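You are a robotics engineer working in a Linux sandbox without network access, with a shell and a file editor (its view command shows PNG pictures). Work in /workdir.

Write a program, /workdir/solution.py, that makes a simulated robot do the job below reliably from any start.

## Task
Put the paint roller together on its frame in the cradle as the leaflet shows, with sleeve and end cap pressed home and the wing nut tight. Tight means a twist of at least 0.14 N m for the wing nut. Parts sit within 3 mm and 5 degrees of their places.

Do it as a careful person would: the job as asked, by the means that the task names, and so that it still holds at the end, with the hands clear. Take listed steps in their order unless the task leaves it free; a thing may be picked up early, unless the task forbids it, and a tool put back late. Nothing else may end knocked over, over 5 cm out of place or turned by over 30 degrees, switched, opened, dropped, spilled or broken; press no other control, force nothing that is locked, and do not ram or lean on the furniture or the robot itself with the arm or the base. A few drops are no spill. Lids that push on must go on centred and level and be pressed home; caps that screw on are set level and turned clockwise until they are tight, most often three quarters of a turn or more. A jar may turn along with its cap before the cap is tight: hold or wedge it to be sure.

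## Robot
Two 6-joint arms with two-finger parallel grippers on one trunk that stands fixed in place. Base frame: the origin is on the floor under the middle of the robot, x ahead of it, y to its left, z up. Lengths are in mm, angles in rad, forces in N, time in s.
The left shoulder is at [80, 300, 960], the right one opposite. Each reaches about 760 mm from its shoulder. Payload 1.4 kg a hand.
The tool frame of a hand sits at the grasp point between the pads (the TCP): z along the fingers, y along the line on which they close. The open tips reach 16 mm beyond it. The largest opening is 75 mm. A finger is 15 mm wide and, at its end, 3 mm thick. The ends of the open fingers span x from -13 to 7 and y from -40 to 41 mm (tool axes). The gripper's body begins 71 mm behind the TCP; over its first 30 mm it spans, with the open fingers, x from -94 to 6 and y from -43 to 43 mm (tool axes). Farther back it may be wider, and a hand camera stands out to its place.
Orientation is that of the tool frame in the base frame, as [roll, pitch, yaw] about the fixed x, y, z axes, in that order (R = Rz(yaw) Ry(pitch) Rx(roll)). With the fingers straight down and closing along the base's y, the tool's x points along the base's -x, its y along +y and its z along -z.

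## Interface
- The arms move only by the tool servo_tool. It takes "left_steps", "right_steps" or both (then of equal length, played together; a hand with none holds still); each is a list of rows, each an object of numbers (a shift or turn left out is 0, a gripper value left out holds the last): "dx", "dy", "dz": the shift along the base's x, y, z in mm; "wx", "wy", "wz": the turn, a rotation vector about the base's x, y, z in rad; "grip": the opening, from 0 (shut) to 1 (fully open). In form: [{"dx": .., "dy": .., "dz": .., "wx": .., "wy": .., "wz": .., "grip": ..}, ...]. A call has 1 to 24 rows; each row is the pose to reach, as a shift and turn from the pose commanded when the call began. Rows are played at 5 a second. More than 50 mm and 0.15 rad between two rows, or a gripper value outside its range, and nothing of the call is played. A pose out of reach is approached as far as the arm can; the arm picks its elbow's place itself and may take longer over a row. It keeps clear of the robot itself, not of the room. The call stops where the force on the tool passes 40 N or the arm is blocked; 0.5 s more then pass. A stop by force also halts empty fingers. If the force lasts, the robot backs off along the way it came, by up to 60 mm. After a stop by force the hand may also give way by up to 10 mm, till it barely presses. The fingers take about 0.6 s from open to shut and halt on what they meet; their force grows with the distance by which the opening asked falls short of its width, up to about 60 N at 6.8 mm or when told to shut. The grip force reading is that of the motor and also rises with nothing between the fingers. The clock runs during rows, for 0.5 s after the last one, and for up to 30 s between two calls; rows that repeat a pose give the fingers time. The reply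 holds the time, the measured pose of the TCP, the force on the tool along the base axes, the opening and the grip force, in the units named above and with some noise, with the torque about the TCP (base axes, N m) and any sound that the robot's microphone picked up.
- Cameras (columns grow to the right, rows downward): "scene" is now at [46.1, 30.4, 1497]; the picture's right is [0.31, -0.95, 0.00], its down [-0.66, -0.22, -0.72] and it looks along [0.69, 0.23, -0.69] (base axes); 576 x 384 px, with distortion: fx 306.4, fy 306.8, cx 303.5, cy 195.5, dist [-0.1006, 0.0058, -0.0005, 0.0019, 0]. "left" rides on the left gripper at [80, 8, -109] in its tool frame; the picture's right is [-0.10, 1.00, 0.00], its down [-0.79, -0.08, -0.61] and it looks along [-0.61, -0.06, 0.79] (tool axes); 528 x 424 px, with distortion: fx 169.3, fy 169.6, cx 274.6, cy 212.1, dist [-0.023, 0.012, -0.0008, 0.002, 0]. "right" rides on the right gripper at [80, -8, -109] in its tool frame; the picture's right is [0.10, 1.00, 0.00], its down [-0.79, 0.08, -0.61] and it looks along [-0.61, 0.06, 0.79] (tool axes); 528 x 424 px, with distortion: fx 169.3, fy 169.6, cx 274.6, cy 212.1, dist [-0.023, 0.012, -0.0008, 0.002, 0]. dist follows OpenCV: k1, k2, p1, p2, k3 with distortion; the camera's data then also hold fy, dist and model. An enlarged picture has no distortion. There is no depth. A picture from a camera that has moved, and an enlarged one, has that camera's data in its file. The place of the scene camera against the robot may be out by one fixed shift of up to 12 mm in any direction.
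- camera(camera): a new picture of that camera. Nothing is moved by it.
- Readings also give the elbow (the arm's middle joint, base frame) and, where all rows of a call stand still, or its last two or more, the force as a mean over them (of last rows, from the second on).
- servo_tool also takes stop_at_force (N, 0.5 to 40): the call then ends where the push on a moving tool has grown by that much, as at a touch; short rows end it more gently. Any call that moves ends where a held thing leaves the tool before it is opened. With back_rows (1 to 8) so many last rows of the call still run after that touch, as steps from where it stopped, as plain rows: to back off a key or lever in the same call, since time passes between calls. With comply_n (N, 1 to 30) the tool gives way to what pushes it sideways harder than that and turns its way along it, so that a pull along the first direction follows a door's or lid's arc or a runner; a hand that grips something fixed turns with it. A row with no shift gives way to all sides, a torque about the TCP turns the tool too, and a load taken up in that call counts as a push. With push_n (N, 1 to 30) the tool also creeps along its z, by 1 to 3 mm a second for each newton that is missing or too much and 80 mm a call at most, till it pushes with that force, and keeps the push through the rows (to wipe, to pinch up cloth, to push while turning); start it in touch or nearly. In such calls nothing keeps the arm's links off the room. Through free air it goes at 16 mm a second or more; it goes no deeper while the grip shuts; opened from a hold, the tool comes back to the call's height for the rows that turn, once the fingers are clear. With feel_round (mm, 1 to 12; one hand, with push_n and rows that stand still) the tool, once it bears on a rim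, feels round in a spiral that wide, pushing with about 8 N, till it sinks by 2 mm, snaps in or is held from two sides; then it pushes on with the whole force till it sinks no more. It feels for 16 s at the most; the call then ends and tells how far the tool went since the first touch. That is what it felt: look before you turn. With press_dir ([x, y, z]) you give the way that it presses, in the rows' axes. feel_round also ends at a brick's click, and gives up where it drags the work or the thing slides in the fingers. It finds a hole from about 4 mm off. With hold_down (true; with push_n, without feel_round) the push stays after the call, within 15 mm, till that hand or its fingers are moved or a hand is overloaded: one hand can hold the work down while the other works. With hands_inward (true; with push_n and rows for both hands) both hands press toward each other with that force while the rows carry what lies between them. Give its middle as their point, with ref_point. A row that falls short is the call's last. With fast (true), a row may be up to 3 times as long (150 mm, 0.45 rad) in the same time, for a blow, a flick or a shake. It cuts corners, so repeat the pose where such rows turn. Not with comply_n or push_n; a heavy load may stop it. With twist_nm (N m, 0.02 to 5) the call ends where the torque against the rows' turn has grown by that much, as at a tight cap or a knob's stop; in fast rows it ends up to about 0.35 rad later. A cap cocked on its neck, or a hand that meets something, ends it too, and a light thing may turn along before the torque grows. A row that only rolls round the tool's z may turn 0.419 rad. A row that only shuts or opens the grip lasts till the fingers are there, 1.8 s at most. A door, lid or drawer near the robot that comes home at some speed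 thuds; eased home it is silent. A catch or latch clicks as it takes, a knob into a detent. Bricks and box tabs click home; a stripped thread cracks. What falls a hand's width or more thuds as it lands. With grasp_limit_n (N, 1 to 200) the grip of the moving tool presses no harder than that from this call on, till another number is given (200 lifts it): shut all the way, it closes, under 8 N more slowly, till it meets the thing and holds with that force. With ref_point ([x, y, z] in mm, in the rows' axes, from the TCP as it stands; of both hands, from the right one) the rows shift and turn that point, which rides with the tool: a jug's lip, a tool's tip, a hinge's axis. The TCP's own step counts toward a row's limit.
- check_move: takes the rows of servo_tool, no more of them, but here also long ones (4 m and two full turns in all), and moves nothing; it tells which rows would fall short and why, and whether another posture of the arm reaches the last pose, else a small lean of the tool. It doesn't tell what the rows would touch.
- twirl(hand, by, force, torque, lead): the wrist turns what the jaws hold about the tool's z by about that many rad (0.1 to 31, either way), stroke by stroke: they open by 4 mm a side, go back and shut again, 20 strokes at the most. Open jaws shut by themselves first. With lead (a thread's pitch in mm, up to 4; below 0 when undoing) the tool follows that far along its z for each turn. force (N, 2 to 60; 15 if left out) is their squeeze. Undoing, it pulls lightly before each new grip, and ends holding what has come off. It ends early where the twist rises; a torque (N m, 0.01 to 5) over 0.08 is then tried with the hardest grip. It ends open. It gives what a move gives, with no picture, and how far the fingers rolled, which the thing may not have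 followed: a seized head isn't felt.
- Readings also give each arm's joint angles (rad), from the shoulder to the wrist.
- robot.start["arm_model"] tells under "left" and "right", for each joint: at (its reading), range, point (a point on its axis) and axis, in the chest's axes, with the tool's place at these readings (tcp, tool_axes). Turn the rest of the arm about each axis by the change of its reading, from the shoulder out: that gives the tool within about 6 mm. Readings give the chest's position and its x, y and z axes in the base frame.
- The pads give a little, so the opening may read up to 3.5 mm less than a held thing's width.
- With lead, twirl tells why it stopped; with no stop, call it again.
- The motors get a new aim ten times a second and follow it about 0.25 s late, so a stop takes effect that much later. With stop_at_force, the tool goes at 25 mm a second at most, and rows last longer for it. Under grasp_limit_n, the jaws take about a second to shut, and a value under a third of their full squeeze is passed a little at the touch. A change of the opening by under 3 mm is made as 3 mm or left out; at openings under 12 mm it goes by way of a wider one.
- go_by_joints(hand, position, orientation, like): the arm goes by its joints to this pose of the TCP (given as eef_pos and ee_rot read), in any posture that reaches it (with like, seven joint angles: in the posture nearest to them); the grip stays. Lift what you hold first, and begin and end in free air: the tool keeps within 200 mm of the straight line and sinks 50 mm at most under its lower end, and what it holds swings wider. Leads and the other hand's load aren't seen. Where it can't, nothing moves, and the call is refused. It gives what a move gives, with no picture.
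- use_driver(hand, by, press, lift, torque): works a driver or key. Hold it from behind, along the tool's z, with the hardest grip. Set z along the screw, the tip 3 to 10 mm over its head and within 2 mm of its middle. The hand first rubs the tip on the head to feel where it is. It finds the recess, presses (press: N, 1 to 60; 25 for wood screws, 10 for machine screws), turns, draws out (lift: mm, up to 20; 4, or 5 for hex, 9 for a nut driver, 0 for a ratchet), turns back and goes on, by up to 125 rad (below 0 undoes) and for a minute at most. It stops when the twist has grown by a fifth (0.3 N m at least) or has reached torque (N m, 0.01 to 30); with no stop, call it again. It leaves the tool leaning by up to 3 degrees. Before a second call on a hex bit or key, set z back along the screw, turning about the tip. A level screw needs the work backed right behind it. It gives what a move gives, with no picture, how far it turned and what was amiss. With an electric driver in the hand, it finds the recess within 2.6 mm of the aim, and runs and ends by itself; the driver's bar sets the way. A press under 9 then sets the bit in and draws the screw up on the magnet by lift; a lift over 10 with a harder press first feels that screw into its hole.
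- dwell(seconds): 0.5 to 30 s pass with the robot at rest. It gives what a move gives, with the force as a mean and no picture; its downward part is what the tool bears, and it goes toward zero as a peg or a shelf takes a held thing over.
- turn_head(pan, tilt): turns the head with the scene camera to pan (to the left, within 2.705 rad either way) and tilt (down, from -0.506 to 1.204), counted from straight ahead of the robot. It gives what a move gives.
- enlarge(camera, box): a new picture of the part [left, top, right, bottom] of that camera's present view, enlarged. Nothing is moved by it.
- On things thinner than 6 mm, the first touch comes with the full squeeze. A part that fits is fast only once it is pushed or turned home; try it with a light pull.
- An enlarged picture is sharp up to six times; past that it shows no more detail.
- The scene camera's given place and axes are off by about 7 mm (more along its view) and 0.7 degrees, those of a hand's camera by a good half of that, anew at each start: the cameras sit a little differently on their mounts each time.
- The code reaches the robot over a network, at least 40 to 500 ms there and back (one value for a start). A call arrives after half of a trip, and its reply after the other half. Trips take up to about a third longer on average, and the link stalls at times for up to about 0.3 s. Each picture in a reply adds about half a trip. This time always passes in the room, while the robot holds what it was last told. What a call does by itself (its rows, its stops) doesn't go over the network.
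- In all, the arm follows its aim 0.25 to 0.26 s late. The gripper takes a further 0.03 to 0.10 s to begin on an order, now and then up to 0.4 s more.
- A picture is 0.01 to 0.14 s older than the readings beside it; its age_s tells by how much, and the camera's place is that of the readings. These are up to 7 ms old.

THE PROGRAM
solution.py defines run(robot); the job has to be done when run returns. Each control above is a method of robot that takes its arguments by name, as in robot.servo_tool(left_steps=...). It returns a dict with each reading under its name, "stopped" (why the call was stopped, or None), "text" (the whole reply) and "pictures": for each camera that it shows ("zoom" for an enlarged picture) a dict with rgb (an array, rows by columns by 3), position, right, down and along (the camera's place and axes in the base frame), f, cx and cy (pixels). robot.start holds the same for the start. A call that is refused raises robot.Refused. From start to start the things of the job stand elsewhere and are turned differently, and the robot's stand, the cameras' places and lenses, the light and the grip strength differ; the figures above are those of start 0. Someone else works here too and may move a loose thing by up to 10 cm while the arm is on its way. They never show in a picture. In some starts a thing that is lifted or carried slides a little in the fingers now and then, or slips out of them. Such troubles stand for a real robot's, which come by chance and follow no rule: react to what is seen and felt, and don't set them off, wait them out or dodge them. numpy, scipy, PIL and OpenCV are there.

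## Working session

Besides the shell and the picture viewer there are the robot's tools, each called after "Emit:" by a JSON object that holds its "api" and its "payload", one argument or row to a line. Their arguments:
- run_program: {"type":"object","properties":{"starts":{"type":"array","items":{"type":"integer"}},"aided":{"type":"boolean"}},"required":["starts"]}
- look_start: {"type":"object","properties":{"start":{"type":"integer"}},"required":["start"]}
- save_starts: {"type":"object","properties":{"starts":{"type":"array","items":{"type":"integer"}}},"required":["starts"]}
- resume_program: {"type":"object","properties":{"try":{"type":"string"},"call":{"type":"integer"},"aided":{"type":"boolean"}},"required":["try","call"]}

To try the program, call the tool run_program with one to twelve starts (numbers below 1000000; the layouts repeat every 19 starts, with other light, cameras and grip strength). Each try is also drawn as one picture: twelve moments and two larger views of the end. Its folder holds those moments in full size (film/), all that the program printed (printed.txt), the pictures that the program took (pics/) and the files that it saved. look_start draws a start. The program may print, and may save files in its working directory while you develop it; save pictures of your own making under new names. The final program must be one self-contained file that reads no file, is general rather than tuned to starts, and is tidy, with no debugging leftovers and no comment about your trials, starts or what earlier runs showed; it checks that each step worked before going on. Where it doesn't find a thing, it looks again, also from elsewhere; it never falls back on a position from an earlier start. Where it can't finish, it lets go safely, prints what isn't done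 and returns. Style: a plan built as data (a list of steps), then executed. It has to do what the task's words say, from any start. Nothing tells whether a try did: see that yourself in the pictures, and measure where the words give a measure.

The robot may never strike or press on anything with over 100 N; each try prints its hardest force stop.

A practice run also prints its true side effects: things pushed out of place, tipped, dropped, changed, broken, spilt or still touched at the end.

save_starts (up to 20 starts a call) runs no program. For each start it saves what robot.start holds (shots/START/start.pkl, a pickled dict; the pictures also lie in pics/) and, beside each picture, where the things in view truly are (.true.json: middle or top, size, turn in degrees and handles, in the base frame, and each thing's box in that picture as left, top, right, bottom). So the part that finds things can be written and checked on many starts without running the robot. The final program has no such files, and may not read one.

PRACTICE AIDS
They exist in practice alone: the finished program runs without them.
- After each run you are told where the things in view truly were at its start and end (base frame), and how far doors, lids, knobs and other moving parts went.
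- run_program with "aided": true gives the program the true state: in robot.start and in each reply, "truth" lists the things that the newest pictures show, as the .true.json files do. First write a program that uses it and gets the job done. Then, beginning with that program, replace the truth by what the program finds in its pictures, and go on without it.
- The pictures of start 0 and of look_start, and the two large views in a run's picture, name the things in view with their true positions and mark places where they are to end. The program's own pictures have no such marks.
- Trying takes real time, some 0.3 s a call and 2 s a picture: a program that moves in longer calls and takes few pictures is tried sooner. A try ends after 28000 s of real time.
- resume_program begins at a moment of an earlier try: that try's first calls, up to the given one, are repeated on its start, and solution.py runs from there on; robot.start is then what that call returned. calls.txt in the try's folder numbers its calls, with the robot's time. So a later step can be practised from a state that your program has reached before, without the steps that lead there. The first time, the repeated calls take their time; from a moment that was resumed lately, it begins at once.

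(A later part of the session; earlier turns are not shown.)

```bash
cd /workdir; cat src/p6* src/p7*
```

```text
# --------------------------------------------------------------------------------------- survey

ON_TABLE = [0.3, 0.003, 0.003]      # spreads of the height and the lean of a thing that rests on the table


def blobs(mask, weights=1):
    """The pixels of each patch of a mask, the stoutest first."""
    labels = cv2.connectedComponents(mask.astype(np.uint8))[1]
    depth = weights * cv2.distanceTransform(mask.astype(np.uint8), cv2.DIST_L2, 3)
    bulk = np.bincount(labels.ravel(), depth.ravel() ** 3) / np.bincount(labels.ravel()) ** 0.5
    return [np.argwhere(labels == i)[:, ::-1] for i in 1 + np.argsort(-bulk[1:])[:10]]


def opened(mask, size=5):
    """A mask without its thin streaks and with its cracks filled."""
    disc = cv2.getStructuringElement(cv2.MORPH_ELLIPSE, (size, size))
    return cv2.morphologyEx(cv2.morphologyEx(mask.astype(np.uint8), cv2.MORPH_OPEN, disc), cv2.MORPH_CLOSE, disc)


def cast(world, picture, pixels, height):
    """Where the rays through some pixels meet a level plane."""
    K = np.array([[picture.f[0], 0, picture.c[0]], [0, picture.f[1], picture.c[1]], Z])
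    flat = cv2.undistortPoints(np.array(pixels, float).reshape(-1, 1, 2), K, picture.dist)[:, 0]
    T = world.place(picture.camera + " camera")
    rays = np.c_[flat, np.ones(len(flat))] @ T[:3, :3].T
    return T[:3, 3] + rays * (height - T[2, 3]) / np.minimum(rays[:, 2:], -0.05)


def shadow(picture, T, pieces, margin=0):
    """The mask of the pixels that convex pieces at pose T (camera axes) cover."""
    mask = np.zeros(picture.size[::-1], np.uint8)
    for piece in pieces:
        points = apply(T, piece)
        if points[:, 2].max() > 0:
            hull = cv2.convexHull(picture.project(points).round().astype(np.int32))
            cv2.fillConvexPoly(mask, hull, 1)
    return cv2.dilate(mask, np.ones((2 * margin + 1,) * 2, np.uint8)) > 0


def find_cradle(world, picture):
    """Fits the cradle, which the frame's red handle gives away, and the axle."""
    red, green, blue = picture.smooth.transpose(2, 0, 1)
    middle = HANDLE.mean(0)
    for blob in blobs(red > 1.9 * np.maximum(green, blue) + 10)[:4]:
        points = cast(world, picture, blob, TABLE + middle[2])
        centre = points.mean(0)
        along = np.linalg.eigh(np.cov(points[:, :2].T) + np.eye(2))[1][:, 1]
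        places = [pose(centre, rot(Z * np.arctan2(-way * along[0], way * along[1]))) @ pose(-middle) for way in (1, -1)]
        guesses = [(None, T, [12, 12, 0, 0, 0, 0.08], middle) for T in places]
        zoom = world.shoot("scene", np.vstack([apply(T, SOLIDS["cradle"].corners) for T in places]))
        if world.see(zoom, "cradle", guesses):
            world.put("axle", "cradle", np.eye(4), [0.5, 0.5, 0.2, 0.008, 0.008, 0], Z * COLLAR)
            zoom = world.shoot("scene", apply(world.place("axle"), np.vstack([SOLIDS["cradle"].corners, Z * AXLE_TOP])))
            return world.see(zoom, "cradle") and world.see(zoom, "axle")
    return False


def tint(colours):
    logs = np.log(colours + 8)
    return logs - logs.mean(-1, keepdims=True)


def find_table(world, picture):
    """The table's extent, from the patch that is as blue as the top round the cradle."""
    ring = apply(world.place("cradle"), lathe((130, 0), (170, 0)) - Y * 80)
    pixels = picture.project(apply(inv(world.place("scene camera")), ring))
    top = np.percentile(tint(picture.colours(pixels[None])) @ (Z - X), 75)
    points = cast(world, picture, blobs(opened(tint(picture.smooth) @ (Z - X) > top - 0.12))[0], TABLE)
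    world.table = np.percentile(points[:, :2], [0.1, 99.9], axis=0)


def find_leaflet(world, picture):
    """Fits the leaflet's board, which stands somewhere behind the cradle."""
    xs = np.arange(world.place("cradle")[0, 3] + 60, world.table[1, 0] - 100, 50)
    ys = np.arange(world.table[0, 1] + 210, world.table[1, 1] - 190, 50)
    guesses = [(None, pose((x, y, TABLE)), [22, 22, 0, 0, 0.01, 0.12]) for x in xs for y in ys]
    return world.see(picture, "leaflet", guesses)


def oddities(world, picture, dismissed):
    """The patches of a picture that are on the table and aren't its top or anything known."""
    back = inv(world.place(picture.camera + " camera"))
    top = box(*(world.table + [[8], [-8]]).T, [TABLE])
    free = shadow(picture, back, [np.linspace(top[:2], top[2:], 9).reshape(-1, 3)])
    for solid, T, _ in world.screens(picture.camera):
        free &= ~shadow(picture, T, solid.pieces, 2 if solid in SOLIDS.values() else 10)
    if not free.any():
        return []
    plain = np.where(free[..., None], picture.rgb, np.median(picture.rgb[free], axis=0)).astype(np.uint8)
    ground = cv2.medianBlur(plain, 61).astype(np.float32)
    lighter = np.log((picture.smooth.sum(2) + 24) / (ground.sum(2) + 24))
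    tinted = np.linalg.norm(tint(picture.smooth) - tint(ground), axis=2)
    odd = tinted + 0.4 * np.maximum(lighter, -lighter - 0.3) > 0.13
    chipped = (tinted > 0.24) & (tinted < 0.6) & (lighter > 0)      # where the top's paint is off
    for points in dismissed:
        free &= ~shadow(picture, back, [points], 2)
    return blobs(opened(odd & free), 1 - 0.7 * chipped)


def resting(name, where, spread):
    """Guesses of how a part rests on the table, with its middle on the ray that where(height) follows."""
    part, guesses = PARTS[name], []
    for T, period in part.rests():
        middle = apply(T, Z * part.height / 2)
        spot = where(TABLE + middle[2]) - middle
        for yaw in np.arange(0, period, np.pi / 8) if period else [0]:
            guesses.append((None, pose(spot, rot(Z * yaw)) @ T, [spread, spread, *ON_TABLE, 0.15 * (period > 0)],
                            Z * part.height / 2))
    return guesses


def identify(world, picture, blob, names):
    """Takes a close look at a patch, and keeps the one of these parts that fits it best."""
    def where(height):
        return cast(world, picture, blob.mean(0), height)[0]

    points = cast(world, picture, blob, TABLE)
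    size = norm(np.ptp(points, axis=0))
    around = where(TABLE + 15) + box((-45, 45), (-45, 45), [0])
    zoom = world.shoot(picture.camera, np.vstack([around, points + 0.4 * (points - points.mean(0))]))
    fits = []
    for name in names:
        if size < 3.5 * norm(np.ptp(SOLIDS[name].corners, axis=0)):
            fit = world.match(zoom, name, resting(name, where, 4 + 0.06 * size))
            world.forget(name)
            if fit is not None and fit.merit > PARTS[name].likeness and fit.colour() in PARTS[name].colours:
                fits.append(fit)
    fits = [fit for fit in fits if zoom.contains(zoom.project(apply(fit.outline.T, SOLIDS[fit.name].corners))).all()]
    if fits:
        world.accept(max(fits, key=lambda fit: fit.merit))
    return bool(fits)


def find_parts(world, picture, names, patience=10):
    """Searches a picture of the table for those of these parts whose place isn't known."""
    dismissed = []
    while len(dismissed) < patience and (missing := [name for name in names if name not in world.values]):
        patches = oddities(world, picture, dismissed)
        if not patches:
            break
        if not identify(world, picture, patches[0], missing):
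            dismissed.append(cast(world, picture, patches[0], TABLE))


# ------------------------------------------------------------------------------------- planning

HOVER = 60.0                                    # the straight way down to a grasp and up from it
SPAN = PARTS[NUT].holds[0].opening              # of the fingers while they swing round the wing nut
TIP = np.array([6.3, 0, 16])                    # between the fingertips' corners, lowest when the tool leans
TRUNK = Solid(box((-150, 130), (-380, 380), (0, 900)), spacing=500)


def other(hand):
    return HANDS[1 - HANDS.index(hand)]


def home(arm):
    """Joint angles that keep an arm out of the scene camera's view of the table."""
    return arm.solve(pose((230, 1.07 * arm.base[1], 1010), lean(0, 20 * DEG)))


def lifted(T, heights):
    """Pose T raised by each of some heights."""
    return np.array([pose(Z * height) @ T for height in heights])


def clearance(world, hand, qs, width=None, ignore=()):
    """For each row of joint readings, how far the arm and what it holds are from everything else.

    The fingertips may come 5 mm nearer to the table, and the roughly known limbs keep a margin.  The table's
    left and far edges count as walls, and its right edge as the start of higher furniture with tall things at the back.
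    """
    (front, right), (back, left) = world.table
    *limbs, (fingers, tool) = world.limbs(hand, np.array(qs))
    body = [(fingers if width is None else gripper(width), tool, 8, 0), (*limbs[-1], 15, 3)]
    body += [(SOLIDS[name], tool @ world.values[name], 12, 0) for name in world.children(hand) if name not in ignore]
    body += [(*limb, 30, 9) for limb in limbs[:-1]]
    clouds = [solid.dots(spacing) @ T[:, :3, :3].swapaxes(1, 2) + T[:, None, :3, 3] for solid, T, spacing, _ in body]
    margins = np.repeat([margin for *_, margin in body], [cloud.shape[1] for cloud in clouds])
    points = np.concatenate(clouds, axis=1)
    x, y, z = np.moveaxis(points, -1, 0)
    gaps = np.min([z - TABLE + 5 * (np.arange(z.shape[1]) < clouds[0].shape[1]), left - y, back - x,
                   np.maximum(np.maximum(y - right, front - 30 - x), z - TABLE - 180),
                   np.maximum(y - right, front + 280 - x)], axis=0)
    things = [(SOLIDS[name], world.place(name)) for name in SOLIDS
              if name in world.values and name not in ignore and world.parents[name] != hand]
    things += [] if other(hand) in ignore else world.limbs(other(hand), world.arms[other(hand)].q)
    for solid, T in things + [(TRUNK, np.eye(4))]:
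        corners = apply(T, solid.corners)
        (x0, y0, z0), (x1, y1, z1) = corners.min(0) - 60, corners.max(0) + 60
        near = (x > x0) & (x < x1) & (y > y0) & (y < y1) & (z > z0) & (z < z1)
        gaps[near] = np.minimum(gaps[near], solid.gap(apply(inv(T), points[near])))
    return np.minimum((gaps - margins).min(1), 48)


def route(world, hand, goal, width=None):
    """Joint readings that lead clear of everything to a goal: the shortest way through a net of postures."""
    arm, rng = world.arms[hand], np.random.default_rng(0)
    ends, width = np.array([arm.q, goal]), round(max(arm.width, width or 0), 1)
    slack = clearance(world, hand, ends, width) - 2

    def roomy(qs):
        """Whether postures have the room that is due so far from the ends."""
        due = np.minimum((slack + 8 * np.maximum(arm.apart(qs[:, None], ends) - 0.6, 0)).min(1), 25)
        return clearance(world, hand, qs, width) >= due

    def clear(a, b):
        qs = np.linspace(a, b, 4 + int(3 * arm.apart(a, b) + 10 * np.abs(a - b).max()))
        return all(roomy(qs[first::4]).all() for first in (2, 0, 1, 3))

    if slack[1] < -3:
        raise Trouble(f"there is no room for the {hand} arm")
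    if clear(*ends):
        return ends[1:]
    exits = [pose(Z * up) @ T @ pose(-Z * back) for T in arm.tool(ends)
             for up in (0, 30, 70, 130) for back in (0, 30, 80, 140) if up or back]
    between = ends[0] + rng.uniform(0, 1, (250, 1)) * (ends[1] - ends[0]) + rng.normal(0, 0.35, (250, 6))
    nodes = np.vstack([arm.solve(np.array(exits)), between, home(arm)])
    nodes = nodes[arm.leeway(nodes) > -0.02]
    nodes = np.vstack([ends, nodes[roomy(nodes)]])
    costs = arm.apart(nodes[:, None], nodes) + 3 * np.abs(nodes[:, None] - nodes).sum(2)
    costs, passable = 3 + costs ** 1.2, functools.cache(lambda i, j: clear(nodes[i], nodes[j]))
    for _ in range(1200):
        onward, path = dijkstra(costs, indices=1, return_predecessors=True)[1], [0]
        if onward[0] < 0:
            break
        while path[-1] != 1:
            path.append(onward[path[-1]])
        barred = next((leg for leg in zip(path, path[1:]) if not passable(*leg)), None)
        if barred is None:
            return nodes[path[1:]]
        costs[barred] = costs[barred[::-1]] = np.inf
    raise Trouble(f"there is no clear way for the {hand} arm")


@dataclass(frozen=True)
class Grasp:
    """A way to hold a part: the hand, the hold, and the fingers' tilt about the line on which they close."""

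    hand: str
    hold: Hold
    tilt: float

    def tool(self):
        """The tool's pose in the part's frame."""
        hold = self.hold
        pads = pose(hold.point, rot(X * hold.roll) @ lean(0, self.tilt))
        return pads @ pose((0.45 * hold.depth - 2.85, 0, hold.depth - 16))

    @property
    def before(self):
        """The tool's pose in the part's frame, before the fingers come in along its axis."""
        return pose(Z * self.hold.entry) @ self.tool

    def resembles(self, grasp):
        return (self.hand, self.hold) == (grasp.hand, grasp.hold) and abs(self.tilt - grasp.tilt) < 10 * DEG


@functools.cache
def grasps_at(name, hand, hold):
    """The grasps at a hold, but for those in which the closing fingers would meet the part elsewhere."""
    options, fingers = [Grasp(hand, hold, tilt) for tilt in hold.tilts], gripper(hold.width).dots(4)
    return [grasp for grasp in options if not hold.plain or SOLIDS[name].gap(apply(grasp.tool, fingers)).min() > -1]


def end_for_end(name, T):
    """Poses of a part with its ends exchanged."""
    return T @ pose(Z * PARTS[name].height) @ FLIP


def alike(world, name, T):
    """The poses in which a part is the same as at pose T, for all that is known."""
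    spun = T @ hinge(2, np.arange(0, 360, 180 if PARTS[name].winged else 10) * DEG)
    either_way = PARTS[name].reversible and name not in world.tops
    return np.concatenate([spun, end_for_end(name, spun)]) if either_way else spun


def reaches(world, name, T=None):
    """For each grasp that gets at a part, where it is or at pose T: its merit, and the part's pose to take it at."""
    if T is None:
        T = world.place(name)
        T = end_for_end(name, T) if T[:3, 2] @ world.tops.get(name, T[:3, 2]) < 0 else T
    found, places = {}, alike(world, name, T)
    for (hand, arm), (rank, hold) in itertools.product(world.arms.items(), enumerate(PARTS[name].holds)):
        options = grasps_at(name, hand, hold)
        dislikes = np.array([0.04 * sum(map(grasp.resembles, world.tried)) for grasp in options])
        dislikes += 0.2 * (not hold.plain) + 0.02 * rank
        tools = places[:, None] @ np.array([grasp.tool for grasp in options])
        outside = places[:, None] @ np.array([grasp.before for grasp in options])
        way_in = [tools] + [pose(Z * HOVER * share) @ outside for share in (0.1, 0.3, 0.65, 1)]
        qs = np.array([world.joints(hand, poses) for poses in way_in])
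        leeway = np.minimum(arm.leeway(qs).min(0), arm.leeway(world.joints(hand, pose(Z * HOVER) @ tools)))
        floor = np.vstack([PALM.corners, gripper(hold.opening).corners + Z * -3])
        leeway[(tools[..., 2, :3] @ floor.T).min(-1) + tools[..., 2, 3] < TABLE + 2] = -1
        i, j = np.nonzero(leeway > 0.04)
        for first in range(0, len(i), 200):
            a, b = i[first:first + 200], j[first:first + 200]
            gaps = np.full(len(a), np.inf)
            for q in qs:
                if len(a):
                    gaps = np.minimum(gaps, clearance(world, hand, q[a, b], hold.opening, (name, other(hand))))
                    a, b, gaps = a[gaps > 0], b[gaps > 0], gaps[gaps > 0]
            merits = np.minimum(leeway[a, b], 0.2) + np.interp(gaps, (0, 3, 14), (-0.1, 0.075, 0.35)) - dislikes[b]
            merits -= 0.03 * np.abs(qs[0, a, b, 4:]).sum(1) + 0.3 * np.abs(tools[a, b, 2, 1]) * (not hold.side)
            for place, k, merit in zip(places[a], b, merits):
                if merit > found.get(options[k], (-np.inf,))[0]:
                    found[options[k]] = merit, place
    return found


def ease(world, name):
    """The merit of the best grasp on a part where it is."""
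    return max([merit for merit, _ in reaches(world, name).values()], default=-1)


def in_the_way(world, name):
    """The neighbour without which a hand could get at a part."""
    for neighbour in world.children(None):
        if neighbour != name and norm(world.between(name, neighbour)[0][:3, 3]) < 250:
            with world.supposing():
                world.forget(neighbour)
                if ease(world, name) > 0:
                    return neighbour
    world.forget(name)
    raise Trouble(f"no hand can get at the {name}")


def mounting(world, name, grasp, onto="axle"):
    """How a grasp puts a part on the axle or in the sleeve: the merit, the heading and the lowest height reached."""
    if not grasp.hold.plain or not 20 * DEG < grasp.tilt < 120 * DEG:
        return -np.inf, None, None
    part, arm = PARTS[name], world.arms[grasp.hand]
    top = SOLIDS[onto].corners[:, 2].max()
    seat = part.seat if onto == "axle" else top - 6
    headings = np.arange(-180, 180, 5) * DEG
    heights = np.r_[seat + np.array([0, 3, 7, 12, 18, 26, 36]), top, top + 30]
    qs = world.joints(grasp.hand, world.place(onto) @ hinge(2, headings)[:, None] @ lifted(grasp.tool, heights))
    leeway = arm.leeway(qs).min(1)
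    merits = np.interp(leeway, (-0.15, 0.05, 0.2), (-0.75, 0.05, 0.2)) - 0.1 * np.abs(qs[:, -1, 4:]).sum(1)
    best = -np.inf, None, None
    for i in sorted(np.flatnonzero(arm.allows(qs).all(1)), key=lambda i: -merits[i])[:9:2]:
        gaps = np.minimum.accumulate(clearance(world, grasp.hand, qs[i, ::-1], part.width + 14, (name, *HANDS)))[::-1]
        if gaps[6] > 0:
            low = heights[np.argmax(gaps >= min(gaps[6], 2.5))]
            merit = merits[i] - 0.004 * (low - seat) - 0.03 * part.holds.index(grasp.hold) - 0.1 * max(2.5 - gaps[6], 0)
            best = (merit, headings[i], low) if merit > best[0] else best
    return best


def poking(world, point, width, ignore):
    """The hand and the tool's pose that set the fingertips' lower corners on a point as steeply as may be."""
    options = list(itertools.product(np.arange(-90, 91, 5) * DEG, np.arange(20, 81, 2.5) * DEG))
    tools = np.array([pose(point, lean(*option)) @ pose(-TIP) for option in options])
    found = []
    for hand, arm in world.arms.items():
        qs = world.joints(hand, tools)
        leeway = np.minimum(arm.leeway(qs), arm.leeway(world.joints(hand, pose(Z * 45) @ tools)))
        costs = np.array(options)[:, 1] + np.abs(qs[:, 4:]).sum(1) - 2 * np.minimum(leeway, 0.2)
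        for i in sorted(np.flatnonzero(leeway > 0.06), key=lambda i: costs[i])[:20]:
            if clearance(world, hand, qs[[i]], width, (*ignore, *HANDS))[0] > 4:
                found.append((costs[i], hand, tools[i]))
    if not found:
        raise Trouble("no hand can get at the top of the axle")
    return min(found, key=lambda option: option[0])[1:]


def spanner(world, heading, tilt):
    """The tool's pose with the fingers on either side of the wing nut."""
    return world.place("axle") @ pose(Z * (world.values[NUT][2, 3] + 14), lean(heading, tilt)) @ pose(-4 * Z)


def swivel(world):
    """The hand and the tilt with which the fingers can swing widest round the wing nut, and the headings' range."""
    headings, found = np.arange(-130, 131, 5) * DEG, []
    for hand, tilt in itertools.product(HANDS, np.array([60, 70, 80, 90]) * DEG):
        qs = world.joints(hand, np.array([spanner(world, heading, tilt) for heading in headings]))
        free = np.flatnonzero(world.arms[hand].leeway(qs) > 0.1)
        if len(free):
            free = free[clearance(world, hand, qs[free], SPAN, ("axle", *PARTS, *HANDS)) > 15]
        for span in np.split(headings[free], np.flatnonzero(np.diff(free) > 1) + 1):
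            if len(span) > 20:
                spare = max(np.ptp(span) - 130 * DEG, 0) / 2
                found.append((np.ptp(span) - 2 * spare - 0.2 * tilt, hand, tilt, span[0] + spare, span[-1] - spare))
    if not found:
        raise Trouble(f"no hand has room to turn the {NUT}")
    return max(found)[1:]


def free_spots(world, name):
    """A few open places on the table before the cradle."""
    (front, right), (_, left) = world.table
    axle = world.place("axle")[:3, 3]
    spots = box(np.arange(front + 70, axle[0] - 80, 30), np.arange(right + 150, left - 150, 30), [TABLE + 10])
    gaps = np.min([SOLIDS[thing].gap(apply(inv(world.place(thing)), spots))
                   for thing in SOLIDS if thing in world.values and thing != name], axis=0)
    merits, found = np.minimum(gaps, 120) - 0.1 * np.abs(spots[:, 1]) - 0.3 * np.abs(spots[:, 0] - 460), []
    while len(found) < 4 and merits.max() > -100:
        found.append(spots[np.argmax(merits)] - 10 * Z)
        merits[np.linalg.norm(spots - found[-1], axis=1) < 110] = -np.inf
    return found


def stagings(world, name):
    """Open places to set a part down, upright or lying, the best first: for each, what reaches() gives."""
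    part = PARTS[name]
    (upright, half), (lying, period) = part.rests()[:2]
    rests = [(upright, yaw) for yaw in np.arange(0, half + 0.01, 30 * DEG)]
    rests += [(lying, yaw) for yaw in np.arange(0, 2 * np.pi if name in world.tops else period, 30 * DEG)]
    for spot, (rest, yaw) in itertools.product(free_spots(world, name), rests):
        puts, rolls = reaches(world, name, pose(spot, rot(Z * yaw)) @ rest), rest is lying and not part.winged
        yield {grasp: (merit - 0.15 * rolls, place) for grasp, (merit, place) in puts.items()
               if not grasp.hold.side or place[2, 2] > 0.9}


def choose(world, name, fitness=None, aside=False):
    """The best grasp on a part for a use, which is mounting it unless a fitness of grasps is given.

    Gives the grasp, the part's pose to take it at, and a pose to set it down at if it goes aside or needs a new hold.
    """
    takes = reaches(world, name)
    fitness = functools.cache(fitness or (lambda grasp: mounting(world, name, grasp)[0]))
    plans = [] if aside else [(merit + fitness(grasp), grasp, None) for grasp, (merit, _) in takes.items()]
    enough = min(0.45, max([merit for merit, _ in takes.values()], default=-np.inf) + 0.1)
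    places = stagings(world, name)
    while max([plan[0] for plan in plans], default=-np.inf) < enough and (puts := next(places, None)) is not None:
        if puts.keys() & takes.keys():
            onward = max(merit + fitness(grasp) for grasp, (merit, _) in puts.items())
        for grasp in puts.keys() & takes.keys():
            merit = min(puts[grasp][0], takes[grasp][0]) + 0.15
            plans.append((min(merit, onward) - 0.05 if onward > -np.inf else merit - 1, grasp, puts[grasp][1]))
    merit, grasp, stage = max(plans, key=lambda plan: plan[0], default=(-np.inf, None, None))
    if merit == -np.inf:
        raise Trouble(f"no hand can get at the {name}")
    return grasp, takes[grasp][1], stage


def vantages(world, hand, point, across=None):
    """Joint readings from which a hand's camera has a free view of a point: across a direction, else from above."""
    arm, eye = world.arms[hand], world.values[hand + " camera"][:3, 3]
    options = list(itertools.product(np.arange(-120, 121, 15) * DEG, np.arange(15, 76, 15) * DEG, (230, 300, 380)))
    sights = np.array([lean(heading, np.pi / 2 - dip)[:, 2] for heading, dip, _ in options])
    axes = np.array([lean(heading, 78 * DEG - dip) for heading, dip, _ in options])
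    eyes = point - sights * np.array(options)[:, 2:]
    qs = world.joints(hand, np.array([pose(p - R @ eye, R) for p, R in zip(eyes, axes)]))
    _, dips, distances = np.array(options).T
    merits = dips if across is None else -0.3 * dips - 1.5 * (sights @ across) ** 2
    merits = merits - distances / 600 - 0.1 * np.abs(qs[:, 4:]).sum(1)
    order = [i for i in np.argsort(-merits) if arm.leeway(qs[i]) > 0.08]
    screens = [(solid, inv(T)) for solid, T in world.limbs(other(hand), world.arms[other(hand)].q)[:-1]]
    screens += [(SOLIDS[name], inv(world.place(name))) for name in ("cradle", "leaflet") if name in world.values]
    return [qs[i] for i, gap in zip(order, clearance(world, hand, qs[order])) if gap > 38
            and not any(solid.hides(apply(T, eyes[i]), apply(T, [point]), 8 * (solid in LIMBS.values()))[0]
                        for solid, T in screens)]
```

```bash
cd /workdir; cat src/p8*
```

```text
# --------------------------------------------------------------------------------------- moving

def travel(world, hand, goal, width=None):
    """Goes clear of everything to joint readings; more slowly, if the arm is stopped for trailing its aim."""
    arm = world.arms[hand]
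    if not arm.allows(goal):
        raise Trouble(f"a place is out of the {hand} arm's reach")
    for pace in (0.7, 0.35):
        try:
            for q in route(world, hand, goal, width):
                arm.follow([q], pace, width)
            return
        except Stopped as stop:
            if "blocked" not in str(stop):
                raise
    raise Trouble(f"the {hand} arm is blocked")


def steer(world, hand, T, pace=0.25):
    """Moves the tool along a straight line to pose T."""
    start = world.place(hand)
    step = offset(start, T)
    path = [start @ nudge(share * step) for share in np.linspace(0, 1, 7)[1:]]
    world.arms[hand].follow(world.joints(hand, np.array(path)), pace)


def settle(world, hand, T, point, tolerance, tries=8):
    """Jogs a point of the tool and its turn to within six tolerances of pose T.  Tells whether it had to."""
    arm = world.arms[hand]
    return arm.settle(arm.tool(arm.q) @ inv(world.place(hand)) @ T, point, np.array(tolerance), tries)


def nodded(arm, q, height):
    """Joint angles that raise or lower the tool by the shoulder alone, which keeps it on a true line."""
    return np.clip(q + np.eye(6)[1] * height / arm.jacobian(q, 0 * Z)[2, 1], arm.low, arm.high)


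def headroom(world, hand, height):
    """Joint readings that take the tool up by a height: straight while the arm can, then by the shoulder alone."""
    arm = world.arms[hand]
    qs = world.joints(hand, lifted(world.place(hand), np.linspace(0, height, 11)))
    qs[0] = arm.q
    for i in range(1, len(qs)):
        if not arm.allows(qs[i]):
            qs[i] = nodded(arm, qs[i - 1], height / 10)
    return qs[1:]


def rise(world, hand, height, pace=0.4):
    world.arms[hand].follow(headroom(world, hand, height), pace)


def withdraw(world, hand):
    """Raises a hand that is close to things till it is clear."""
    arm = world.arms[hand]
    qs = np.vstack([arm.q, headroom(world, hand, 200)])
    best = np.argmax(np.minimum(clearance(world, hand, qs), 35))
    if best:
        arm.follow(qs[1:best + 1], 0.4)


def nod(world, hand, height, pace=0.1):
    arm = world.arms[hand]
    arm.follow([nodded(arm, arm.q, height)], pace, rest=2)


def park(world, hands=HANDS):
    """Takes hands home, the nearer one first."""
    for hand in sorted(hands, key=lambda hand: world.place(hand)[0, 3]):
        arm = world.arms[hand]
        if norm(arm.q - home(arm)) > 0.1:
            travel(world, hand, home(arm))


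def watch(world, hand, point, across=None):
    """Brings a hand's camera to a view of a point; tells whether there is one."""
    views = vantages(world, hand, point, across)
    if views:
        travel(world, hand, views[0], Arm.OPENING)
    return bool(views)


def approach(world, hand, T, width, point):
    """Takes a tool to pose T, and the other hand to watch a point from the side.

    Gives the cameras that have the work in view.
    """
    goal = world.joints(hand, T)
    if not clearance(world, hand, [goal], width, ["axle", "cradle", *PARTS])[0] > 35:
        park(world, [other(hand)])
    travel(world, hand, goal, width)
    if not watch(world, other(hand), point, unit(T[:3, 2] * [1, 1, 0])):
        return [hand, "scene"]
    world.look(other(hand), "cradle")
    return [hand, other(hand)]


# --------------------------------------------------------------------------------------- seeing

def corners(world, name):
    return apply(world.place(name), world.solid(name).corners)


def stack(world):
    return ["axle", *world.children("axle")]


def see_loose(world, picture, name):
    """Fits a part that lies loose, on the table or in the sleeve, and may have been nudged."""
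    axes = pose(Z * PARTS[name].height / 2, world.values[name][:3, :3].T)
    spread = np.array([2, 2, 4, 0.15, 0.15, 0] if world.parents[name] else [6, 6, 0.5, 0.01, 0.01, 0.12])
    for share, least in ((0.03, 0.48), (1, 0.55)):
        before = world.cov.copy()
        world.loosen(name, share * spread, axes)
        if found := world.see(picture, name, least=least):
            break
        world.cov = before
    return found


def look_at_loose(world, camera, name):
    return see_loose(world, world.shoot(camera, corners(world, name), 20), name)


def survey(world):
    """Confirms or finds anew each part that should be loose."""
    park(world)
    loose = [name for name in PARTS if world.parents.get(name) in (None, SLEEVE)]
    picture = world.shoot("scene", box(*world.table.T, [TABLE]), 0)
    for name in loose:
        if name in world.values and world.see(picture, name, least=0.5) is False:
            if not look_at_loose(world, "scene", name):
                world.forget(name)
    find_parts(world, picture, loose)


def see_held(world, picture, name):
    """Fits a part that is in a hand, where it may have slid."""
    hand, pads = world.parents[name], pose(R=world.values[name][:3, :3].T)
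    about = inv(world.values[name])[:3, 3]
    pads[:3, 3] = about
    if picture.camera == hand:
        world.loosen(name, [0.3, 0.1, 0.3, 0.003, 0.006, 0.003], pads)
    found = world.see(picture, name)
    if found is False and picture.camera == hand:
        return world.see(picture, name, [(hand, world.values[name], [7, 1, 7, 0.06, 0.25, 0.06], about)])
    return found


def see_stack(world, picture, but=None):
    """Fits the axle and the parts on it: first as a whole, which is hard to mistake, then one by one."""
    found = world.see(picture, "stack", [("axle", np.eye(4), [0.8, 0.8, 0.5, 0.008, 0.008, 0], 150 * Z)], 0.35)
    world.forget("stack")
    for thing in stack(world)[::-1] if found else ():
        if thing != but:
            world.see(picture, thing)
    return found


def look_at_work(world, cameras, name, low=AXLE_TOP - 45):
    """Looks at a part together with the axle and what is on it, from a height up."""
    for camera in cameras:
        points = np.vstack([corners(world, name), apply(world.place("axle"), box((-9, 9), (-9, 9), (low, low + 45)))])
        picture = world.shoot(camera, points)
        see_stack(world, picture)
        if world.parents[name] in HANDS and not see_held(world, picture, name) and camera == world.parents[name]:
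            raise Trouble(f"the {name} isn't seen in the hand")


def jolt(world):
    """Allows for the frame's having shifted in the cradle under a touch, and the parts on their axle."""
    world.loosen("axle", [0.4, 0.8, 0.1, 0.008, 0.004, 0], pose(Z * 20))
    for name in world.children("axle"):
        T = world.values[name]
        centred = pose(Z * T[2, 3], swing(T[:3, 2], Z) @ T[:3, :3])
        world.put(name, "axle", centred, [0.6, 0.6, 0.5, 0.012, 0.012, 0.1 * PARTS[name].winged])


def on_axle(world, name):
    """A part's pose against the axle: how far its lower face is off the axis, its height, and its lean."""
    T = world.between("axle", name)[0]
    return norm(T[:2, 3]), T[2, 3], angle(T[:3, 2], Z)


# ------------------------------------------------------------------------------------- handling

def holding(world, name):
    """Whether the fingers stand as far apart as they would on a part."""
    grasp = world.grasps[name]
    return 0.4 * grasp.hold.width < world.arms[grasp.hand].width < 2 * PARTS[name].radius + 3


def check_hold(world, name):
    """Looks how a part sits in the fingers, and takes note if it has turned in them."""
    hand, hold = world.parents[name], world.grasps[name].hold
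    if not holding(world, name) or not see_held(world, world.shoot(hand, corners(world, name)), name):
        raise Trouble(f"the {name} isn't seen in the hand")
    world.grasps[name] = min(grasps_at(name, hand, hold),
                             key=lambda grasp: norm(rotvec((grasp.tool @ world.values[name])[:3, :3])))


def pick(world, name, grasp, place):
    """Takes a part that stands at a pose on the table, and lifts it."""
    hand, hold, arm = grasp.hand, grasp.hold, world.arms[grasp.hand]
    spin = inv(world.place(name)) @ place

    def goal(tool, height=0):
        return pose(Z * height) @ world.place(name) @ spin @ tool

    world.tried.append(grasp)
    hovers = world.joints(hand, lifted(goal(grasp.before), HOVER + np.arange(0, 61, 15)))
    gaps = [min(clearance(world, hand, [q], hold.opening)[0], 22) if arm.allows(q) else -np.inf for q in hovers]
    travel(world, hand, hovers[np.argmax(gaps)], hold.opening)
    if not look_at_loose(world, hand, name):
        raise Trouble(f"the {name} isn't where it was")
    height = world.place(hand)[2, 3] - goal(grasp.before)[2, 3]
    settle(world, hand, goal(grasp.before, height), 11 * Z, [2.5, 2.5, 10, 0.06, 0.06, 0.1], tries=4)
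    steer(world, hand, goal(grasp.before, 12))
    for _ in range(3):
        if look_at_loose(world, hand, name) is False:
            raise Trouble(f"the {name} has moved")
        if not settle(world, hand, goal(grasp.before), 11 * Z, [1.4, 1.4, 1.2, 0.03, 0.03, 0.05]):
            break
    if hold.entry:
        nod(world, hand, -0.8 * hold.entry)
        settle(world, hand, goal(grasp.tool), 11 * Z, [3, 3, 3, 0.1, 0.1, 0.1], tries=3)
    arm.grip(PARTS[name].squeeze)
    world.grasps[name] = grasp
    if not holding(world, name) or arm.width < hold.width - 6 and hold.plain:
        raise Trouble(f"the fingers missed the {name}")
    spread = [2.5, 0.7, 2.5, 0.03, 0.06, 0.03] if hold.plain else [3, 3, 3, 0.15, 0.15, 0.15]
    world.put(name, hand, inv(grasp.tool), spread, hold.point)
    rise(world, hand, HOVER)
    check_hold(world, name)


def set_down(world, name, stage):
    """Puts a held part on the table at a pose, to be taken anew."""
    hand, opening = world.parents[name], min(world.grasps[name].hold.width + 14, Arm.OPENING)

    def goal(height):
        T = stage @ inv(world.values[name])
        return pose(Z * (height + max(TABLE - apply(T, gripper(opening).corners)[:, 2].min(), 0))) @ T

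    park(world, [other(hand)])
    travel(world, hand, world.joints(hand, goal(HOVER)))
    world.look(hand, "cradle")
    check_hold(world, name)
    steer(world, hand, goal(14))
    settle(world, hand, goal(4), 11 * Z, [5, 5, 2, 0.03, 0.03, 0.1])
    nod(world, hand, -14)
    if name in world.tops:
        world.tops[name] = stage[:3, 2]
    world.forget(name)
    world.arms[hand].fingers(opening, rows=3)
    rise(world, hand, HOVER)


def put_back(world, name):
    """Sets a held part down in the open, in whichever way its grasp allows."""
    with contextlib.suppress(Trouble):
        check_hold(world, name)
    options = (puts[world.grasps[name]] for puts in stagings(world, name) if world.grasps[name] in puts)
    options = list(itertools.islice(options, 4))
    if not options:
        raise Trouble(f"there is no place to put the {name}")
    set_down(world, name, max(options, key=lambda option: option[0])[1])


def poise(world, name, onto, heading, height):
    """The tool's pose that holds a part at a height over the foot of the axle or of the sleeve."""
    return world.place(onto) @ pose(Z * height, rot(Z * heading)) @ inv(world.values[name])


def align(world, name, look, goal, tolerance):
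    """Jogs the middle of a held part's lower face to where the tool's pose goal() has it, looking after each move."""
    hand = world.parents[name]
    for _ in range(7):
        look()
        if not settle(world, hand, goal(), world.values[name][:3, 3], tolerance):
            break
    if norm(((goal() - world.place(hand)) @ world.values[name])[:2, 3]) > 3:
        raise Trouble(f"the {name} doesn't come into line")


def started(world, name):
    """Whether a held part has come far enough onto the axle to be let go."""
    part = PARTS[name]
    off, height, _ = on_axle(world, name)
    if part.winged:
        return off < 1.5 and height < AXLE_TOP
    return off < 3 and height < (AXLE_TOP - 5 if part.mouth == AXLE_TOP else part.mouth + 1)


def thread(world, name):
    """Brings a held part over the axle, starts it there, and lowers it as far as the hand can go."""
    hand, part = world.parents[name], PARTS[name]
    _, heading, low = mounting(world, name, world.grasps[name])
    if heading is None:
        raise Trouble(f"the hold on the {name} doesn't suit the axle")
    goal = functools.partial(poise, world, name, "axle", heading)
    cameras = approach(world, hand, goal(AXLE_TOP + 30), None, apply(world.place("axle"), Z * part.mouth))
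    look = functools.partial(look_at_work, world, cameras, name, part.mouth - 45)
    tolerance = np.array([0.6, 0.6, 2, 0.03, 0.03, 0.1]) * (1 if part.mouth == AXLE_TOP else 1.5)
    look_at_work(world, cameras, name, COLLAR)
    world.hush()
    for _ in range(5):
        steer(world, hand, goal(part.mouth + 13))
        align(world, name, look, lambda: goal(part.mouth + 4), tolerance)
        nod(world, hand, -20)
        jolt(world)
        look()
        if started(world, name):
            break
        rise(world, hand, 26, 0.25)
        jolt(world)
        look()
    else:
        raise Trouble(f"the {name} doesn't go on")
    if part.mouth == AXLE_TOP and not part.winged:
        drop = on_axle(world, name)[1] - max(low, part.seat + part.snug) - 3
        steer(world, hand, pose(-max(drop, 0) * world.place("axle")[:3, 2]) @ world.place(hand), 0.15)
    return cameras


def clear_axle(world, hand):
    rise(world, hand, max(TABLE + AXLE_TOP + 45 - world.place(hand)[2, 3], 20))


def leave(world, name):
    """Lets go of a part on the axle and takes the hand up, clear of the axle."""
    hand, part = world.parents[name], PARTS[name]
    T = world.between("axle", name)[0]
    height = T[2, 3] if part.winged else part.seat + part.snug
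    world.put(name, "axle", pose(Z * height, swing(T[:3, 2], Z) @ T[:3, :3]), [1, 1, 3, 0.02, 0.02, 0.2 * part.winged])
    world.arms[hand].fingers(world.grasps[name].hold.width + 14, rows=3)
    clear_axle(world, hand)


def try_cap(world):
    """Lets the held end cap drop into the standing sleeve; gives how far it then stays above its seat."""
    hand, top, seat = world.parents[CAP], PARTS[SLEEVE].height, PARTS[CAP].seat - PARTS[SLEEVE].seat
    heading = mounting(world, CAP, world.grasps[CAP], SLEEVE)[1]
    if heading is None:
        raise Trouble(f"the hold on the {CAP} doesn't suit the {SLEEVE}")
    goal = functools.partial(poise, world, CAP, SLEEVE, heading)
    cameras = approach(world, hand, goal(top + 30), None, apply(world.place(SLEEVE), Z * top))

    def look():
        seen = set()
        for camera in cameras:
            picture = world.shoot(camera, np.vstack([corners(world, CAP), corners(world, SLEEVE)]))
            for name in (SLEEVE, CAP):
                if (see_held if world.parents[name] == hand else see_loose)(world, picture, name):
                    seen.add(name)
        if len(seen) < 2:
            raise Trouble(f"the {CAP} and the {SLEEVE} aren't where they should be")

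    look()
    steer(world, hand, goal(top + 13))
    align(world, CAP, look, lambda: goal(top + 4), [1, 1, 2, 0.03, 0.03, 0.1])
    # A cap that is let go right at the mouth may cock and jam on its way down.
    for depth in (3, 9.5):
        settle(world, hand, goal(top - depth), world.values[CAP][:3, 3], [1.5, 1.5, 1.5, 0.04, 0.04, 0.2], tries=4)
    foot = world.between(SLEEVE, CAP)[0][:3, 3]
    if norm(foot[:2]) > 5 or foot[2] > top + 5:
        raise Trouble(f"the {CAP} isn't in the {SLEEVE}'s mouth")
    world.arms[hand].fingers(world.grasps[CAP].hold.opening, rows=3)
    world.loosen(SLEEVE, [2, 2, 0, 0.005, 0.005, 0])
    world.put(CAP, SLEEVE, pose(Z * (seat + 1)), [0.4, 0.4, 2, 0.015, 0.015, 0])
    look()
    look()
    rise(world, hand, 40)
    proud = world.values[CAP][2, 3] - seat
    if not -1 < proud < 2.5 or angle(world.values[CAP][:3, 2], Z) > 3 * DEG:
        raise Trouble(f"the {CAP} hasn't dropped into the {SLEEVE}")
    return proud


def measure(world, name, cameras, anywhere=False):
    """Finds a part at or near its seat, or anywhere on the axle; gives its height above its seat, or None."""
    part, seen = PARTS[name], False
    heights = np.arange(part.seat, AXLE_TOP + 5 if anywhere else part.seat + part.snug + 1, 6)
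    guesses = [("axle", pose(Z * height, rot(Z * yaw)), [0.6, 0.6, 2.5, 0.02, 0.02, 0.15 * part.winged])
               for height in heights for yaw in np.arange(0, 180 if part.winged else 1, 15) * DEG]
    span = box(*[(-part.radius, part.radius)] * 2, (part.seat - 25, max(part.seat + part.height + 10, AXLE_TOP)))
    jolt(world)
    for camera in cameras:
        picture = world.shoot(camera, apply(world.place("axle"), span))
        if see_stack(world, picture, name) is not False or not part.winged:
            seen = world.see(picture, name, [None] if seen else guesses, 0.6 if anywhere else 0.5) or seen
    return on_axle(world, name)[1] - part.seat if seen else None


def touch(world, name, width):
    """Sets two fingertips, this far apart, lightly on top of a part on the axle; gives the hand and the cameras."""
    def top():
        return apply(world.place(name), Z * PARTS[name].height)

    def goal(height):
        return pose(top() + Z * height, T[:3, :3]) @ pose(-TIP)

    hand, T = poking(world, top(), width, [name])
    cameras = approach(world, hand, goal(45), width, top())
    look_at_work(world, cameras, name)
    steer(world, hand, goal(13))
    for _ in range(4):
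        look_at_work(world, cameras, name)
        if not settle(world, hand, goal(4), TIP, [1.2, 1.2, 2, 0.03, 0.03, 0.08]):
            break
    nod(world, hand, top()[2] - apply(world.place(hand), TIP)[2] - 6)
    return hand, cameras


def find_nut(world, hand):
    """Finds the wing nut on the axle; gives its height above its seat."""
    for camera in (hand, hand, "scene"):
        height = measure(world, NUT, [camera])
        if height is not None:
            return height
        world.loosen(hand + " offset", np.full(6, 0.005))
    world.forget(NUT)
    raise Trouble(f"the {NUT} isn't seen on the axle")


def sweep(world, hand, tilt, heading):
    """Swings the fingers round the wing nut to a heading."""
    headings = np.linspace(yaw_of(world.between("axle", hand)[0]), heading, 10)[1:]
    path = world.joints(hand, np.array([spanner(world, heading, tilt) for heading in headings]))
    world.arms[hand].follow(path, 0.9)


def stroke(world, hand, tilt, start, end, squeeze, step=np.pi, limit=np.inf):
    """Grips the wing nut at a heading, turns the hand toward another and lets go.

    It goes by steps, and ends early at a limit to the twist.  Gives the twist at the end, how far
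    the hand and the nut have turned, and the nut's height above its seat.
    """
    arm, before = world.arms[hand], yaw_of(world.values[NUT])
    sweep(world, hand, tilt, start)
    settle(world, hand, spanner(world, start, tilt), 4 * Z, [4, 3, 4, 0.1, 0.1, 0.15], tries=4)
    with contextlib.suppress(Stopped):      # the fingers may slide from its hub onto its wings
        arm.grip(squeeze)
    if not 2 < arm.width < PARTS[NUT].width + 5:
        raise Trouble(f"the fingers missed the {NUT}")
    with contextlib.suppress(Stopped):
        for heading in np.linspace(start, end, 2 + int((start - end) / step))[1:]:
            sweep(world, hand, tilt, heading)
            if arm.twist > limit:
                break
    twist, swept = arm.twist, start - heading
    arm.fingers(SPAN)
    height = find_nut(world, hand)
    return twist, swept, swept / 2 + wrap(before - yaw_of(world.values[NUT]) - swept / 2, np.pi), height
```

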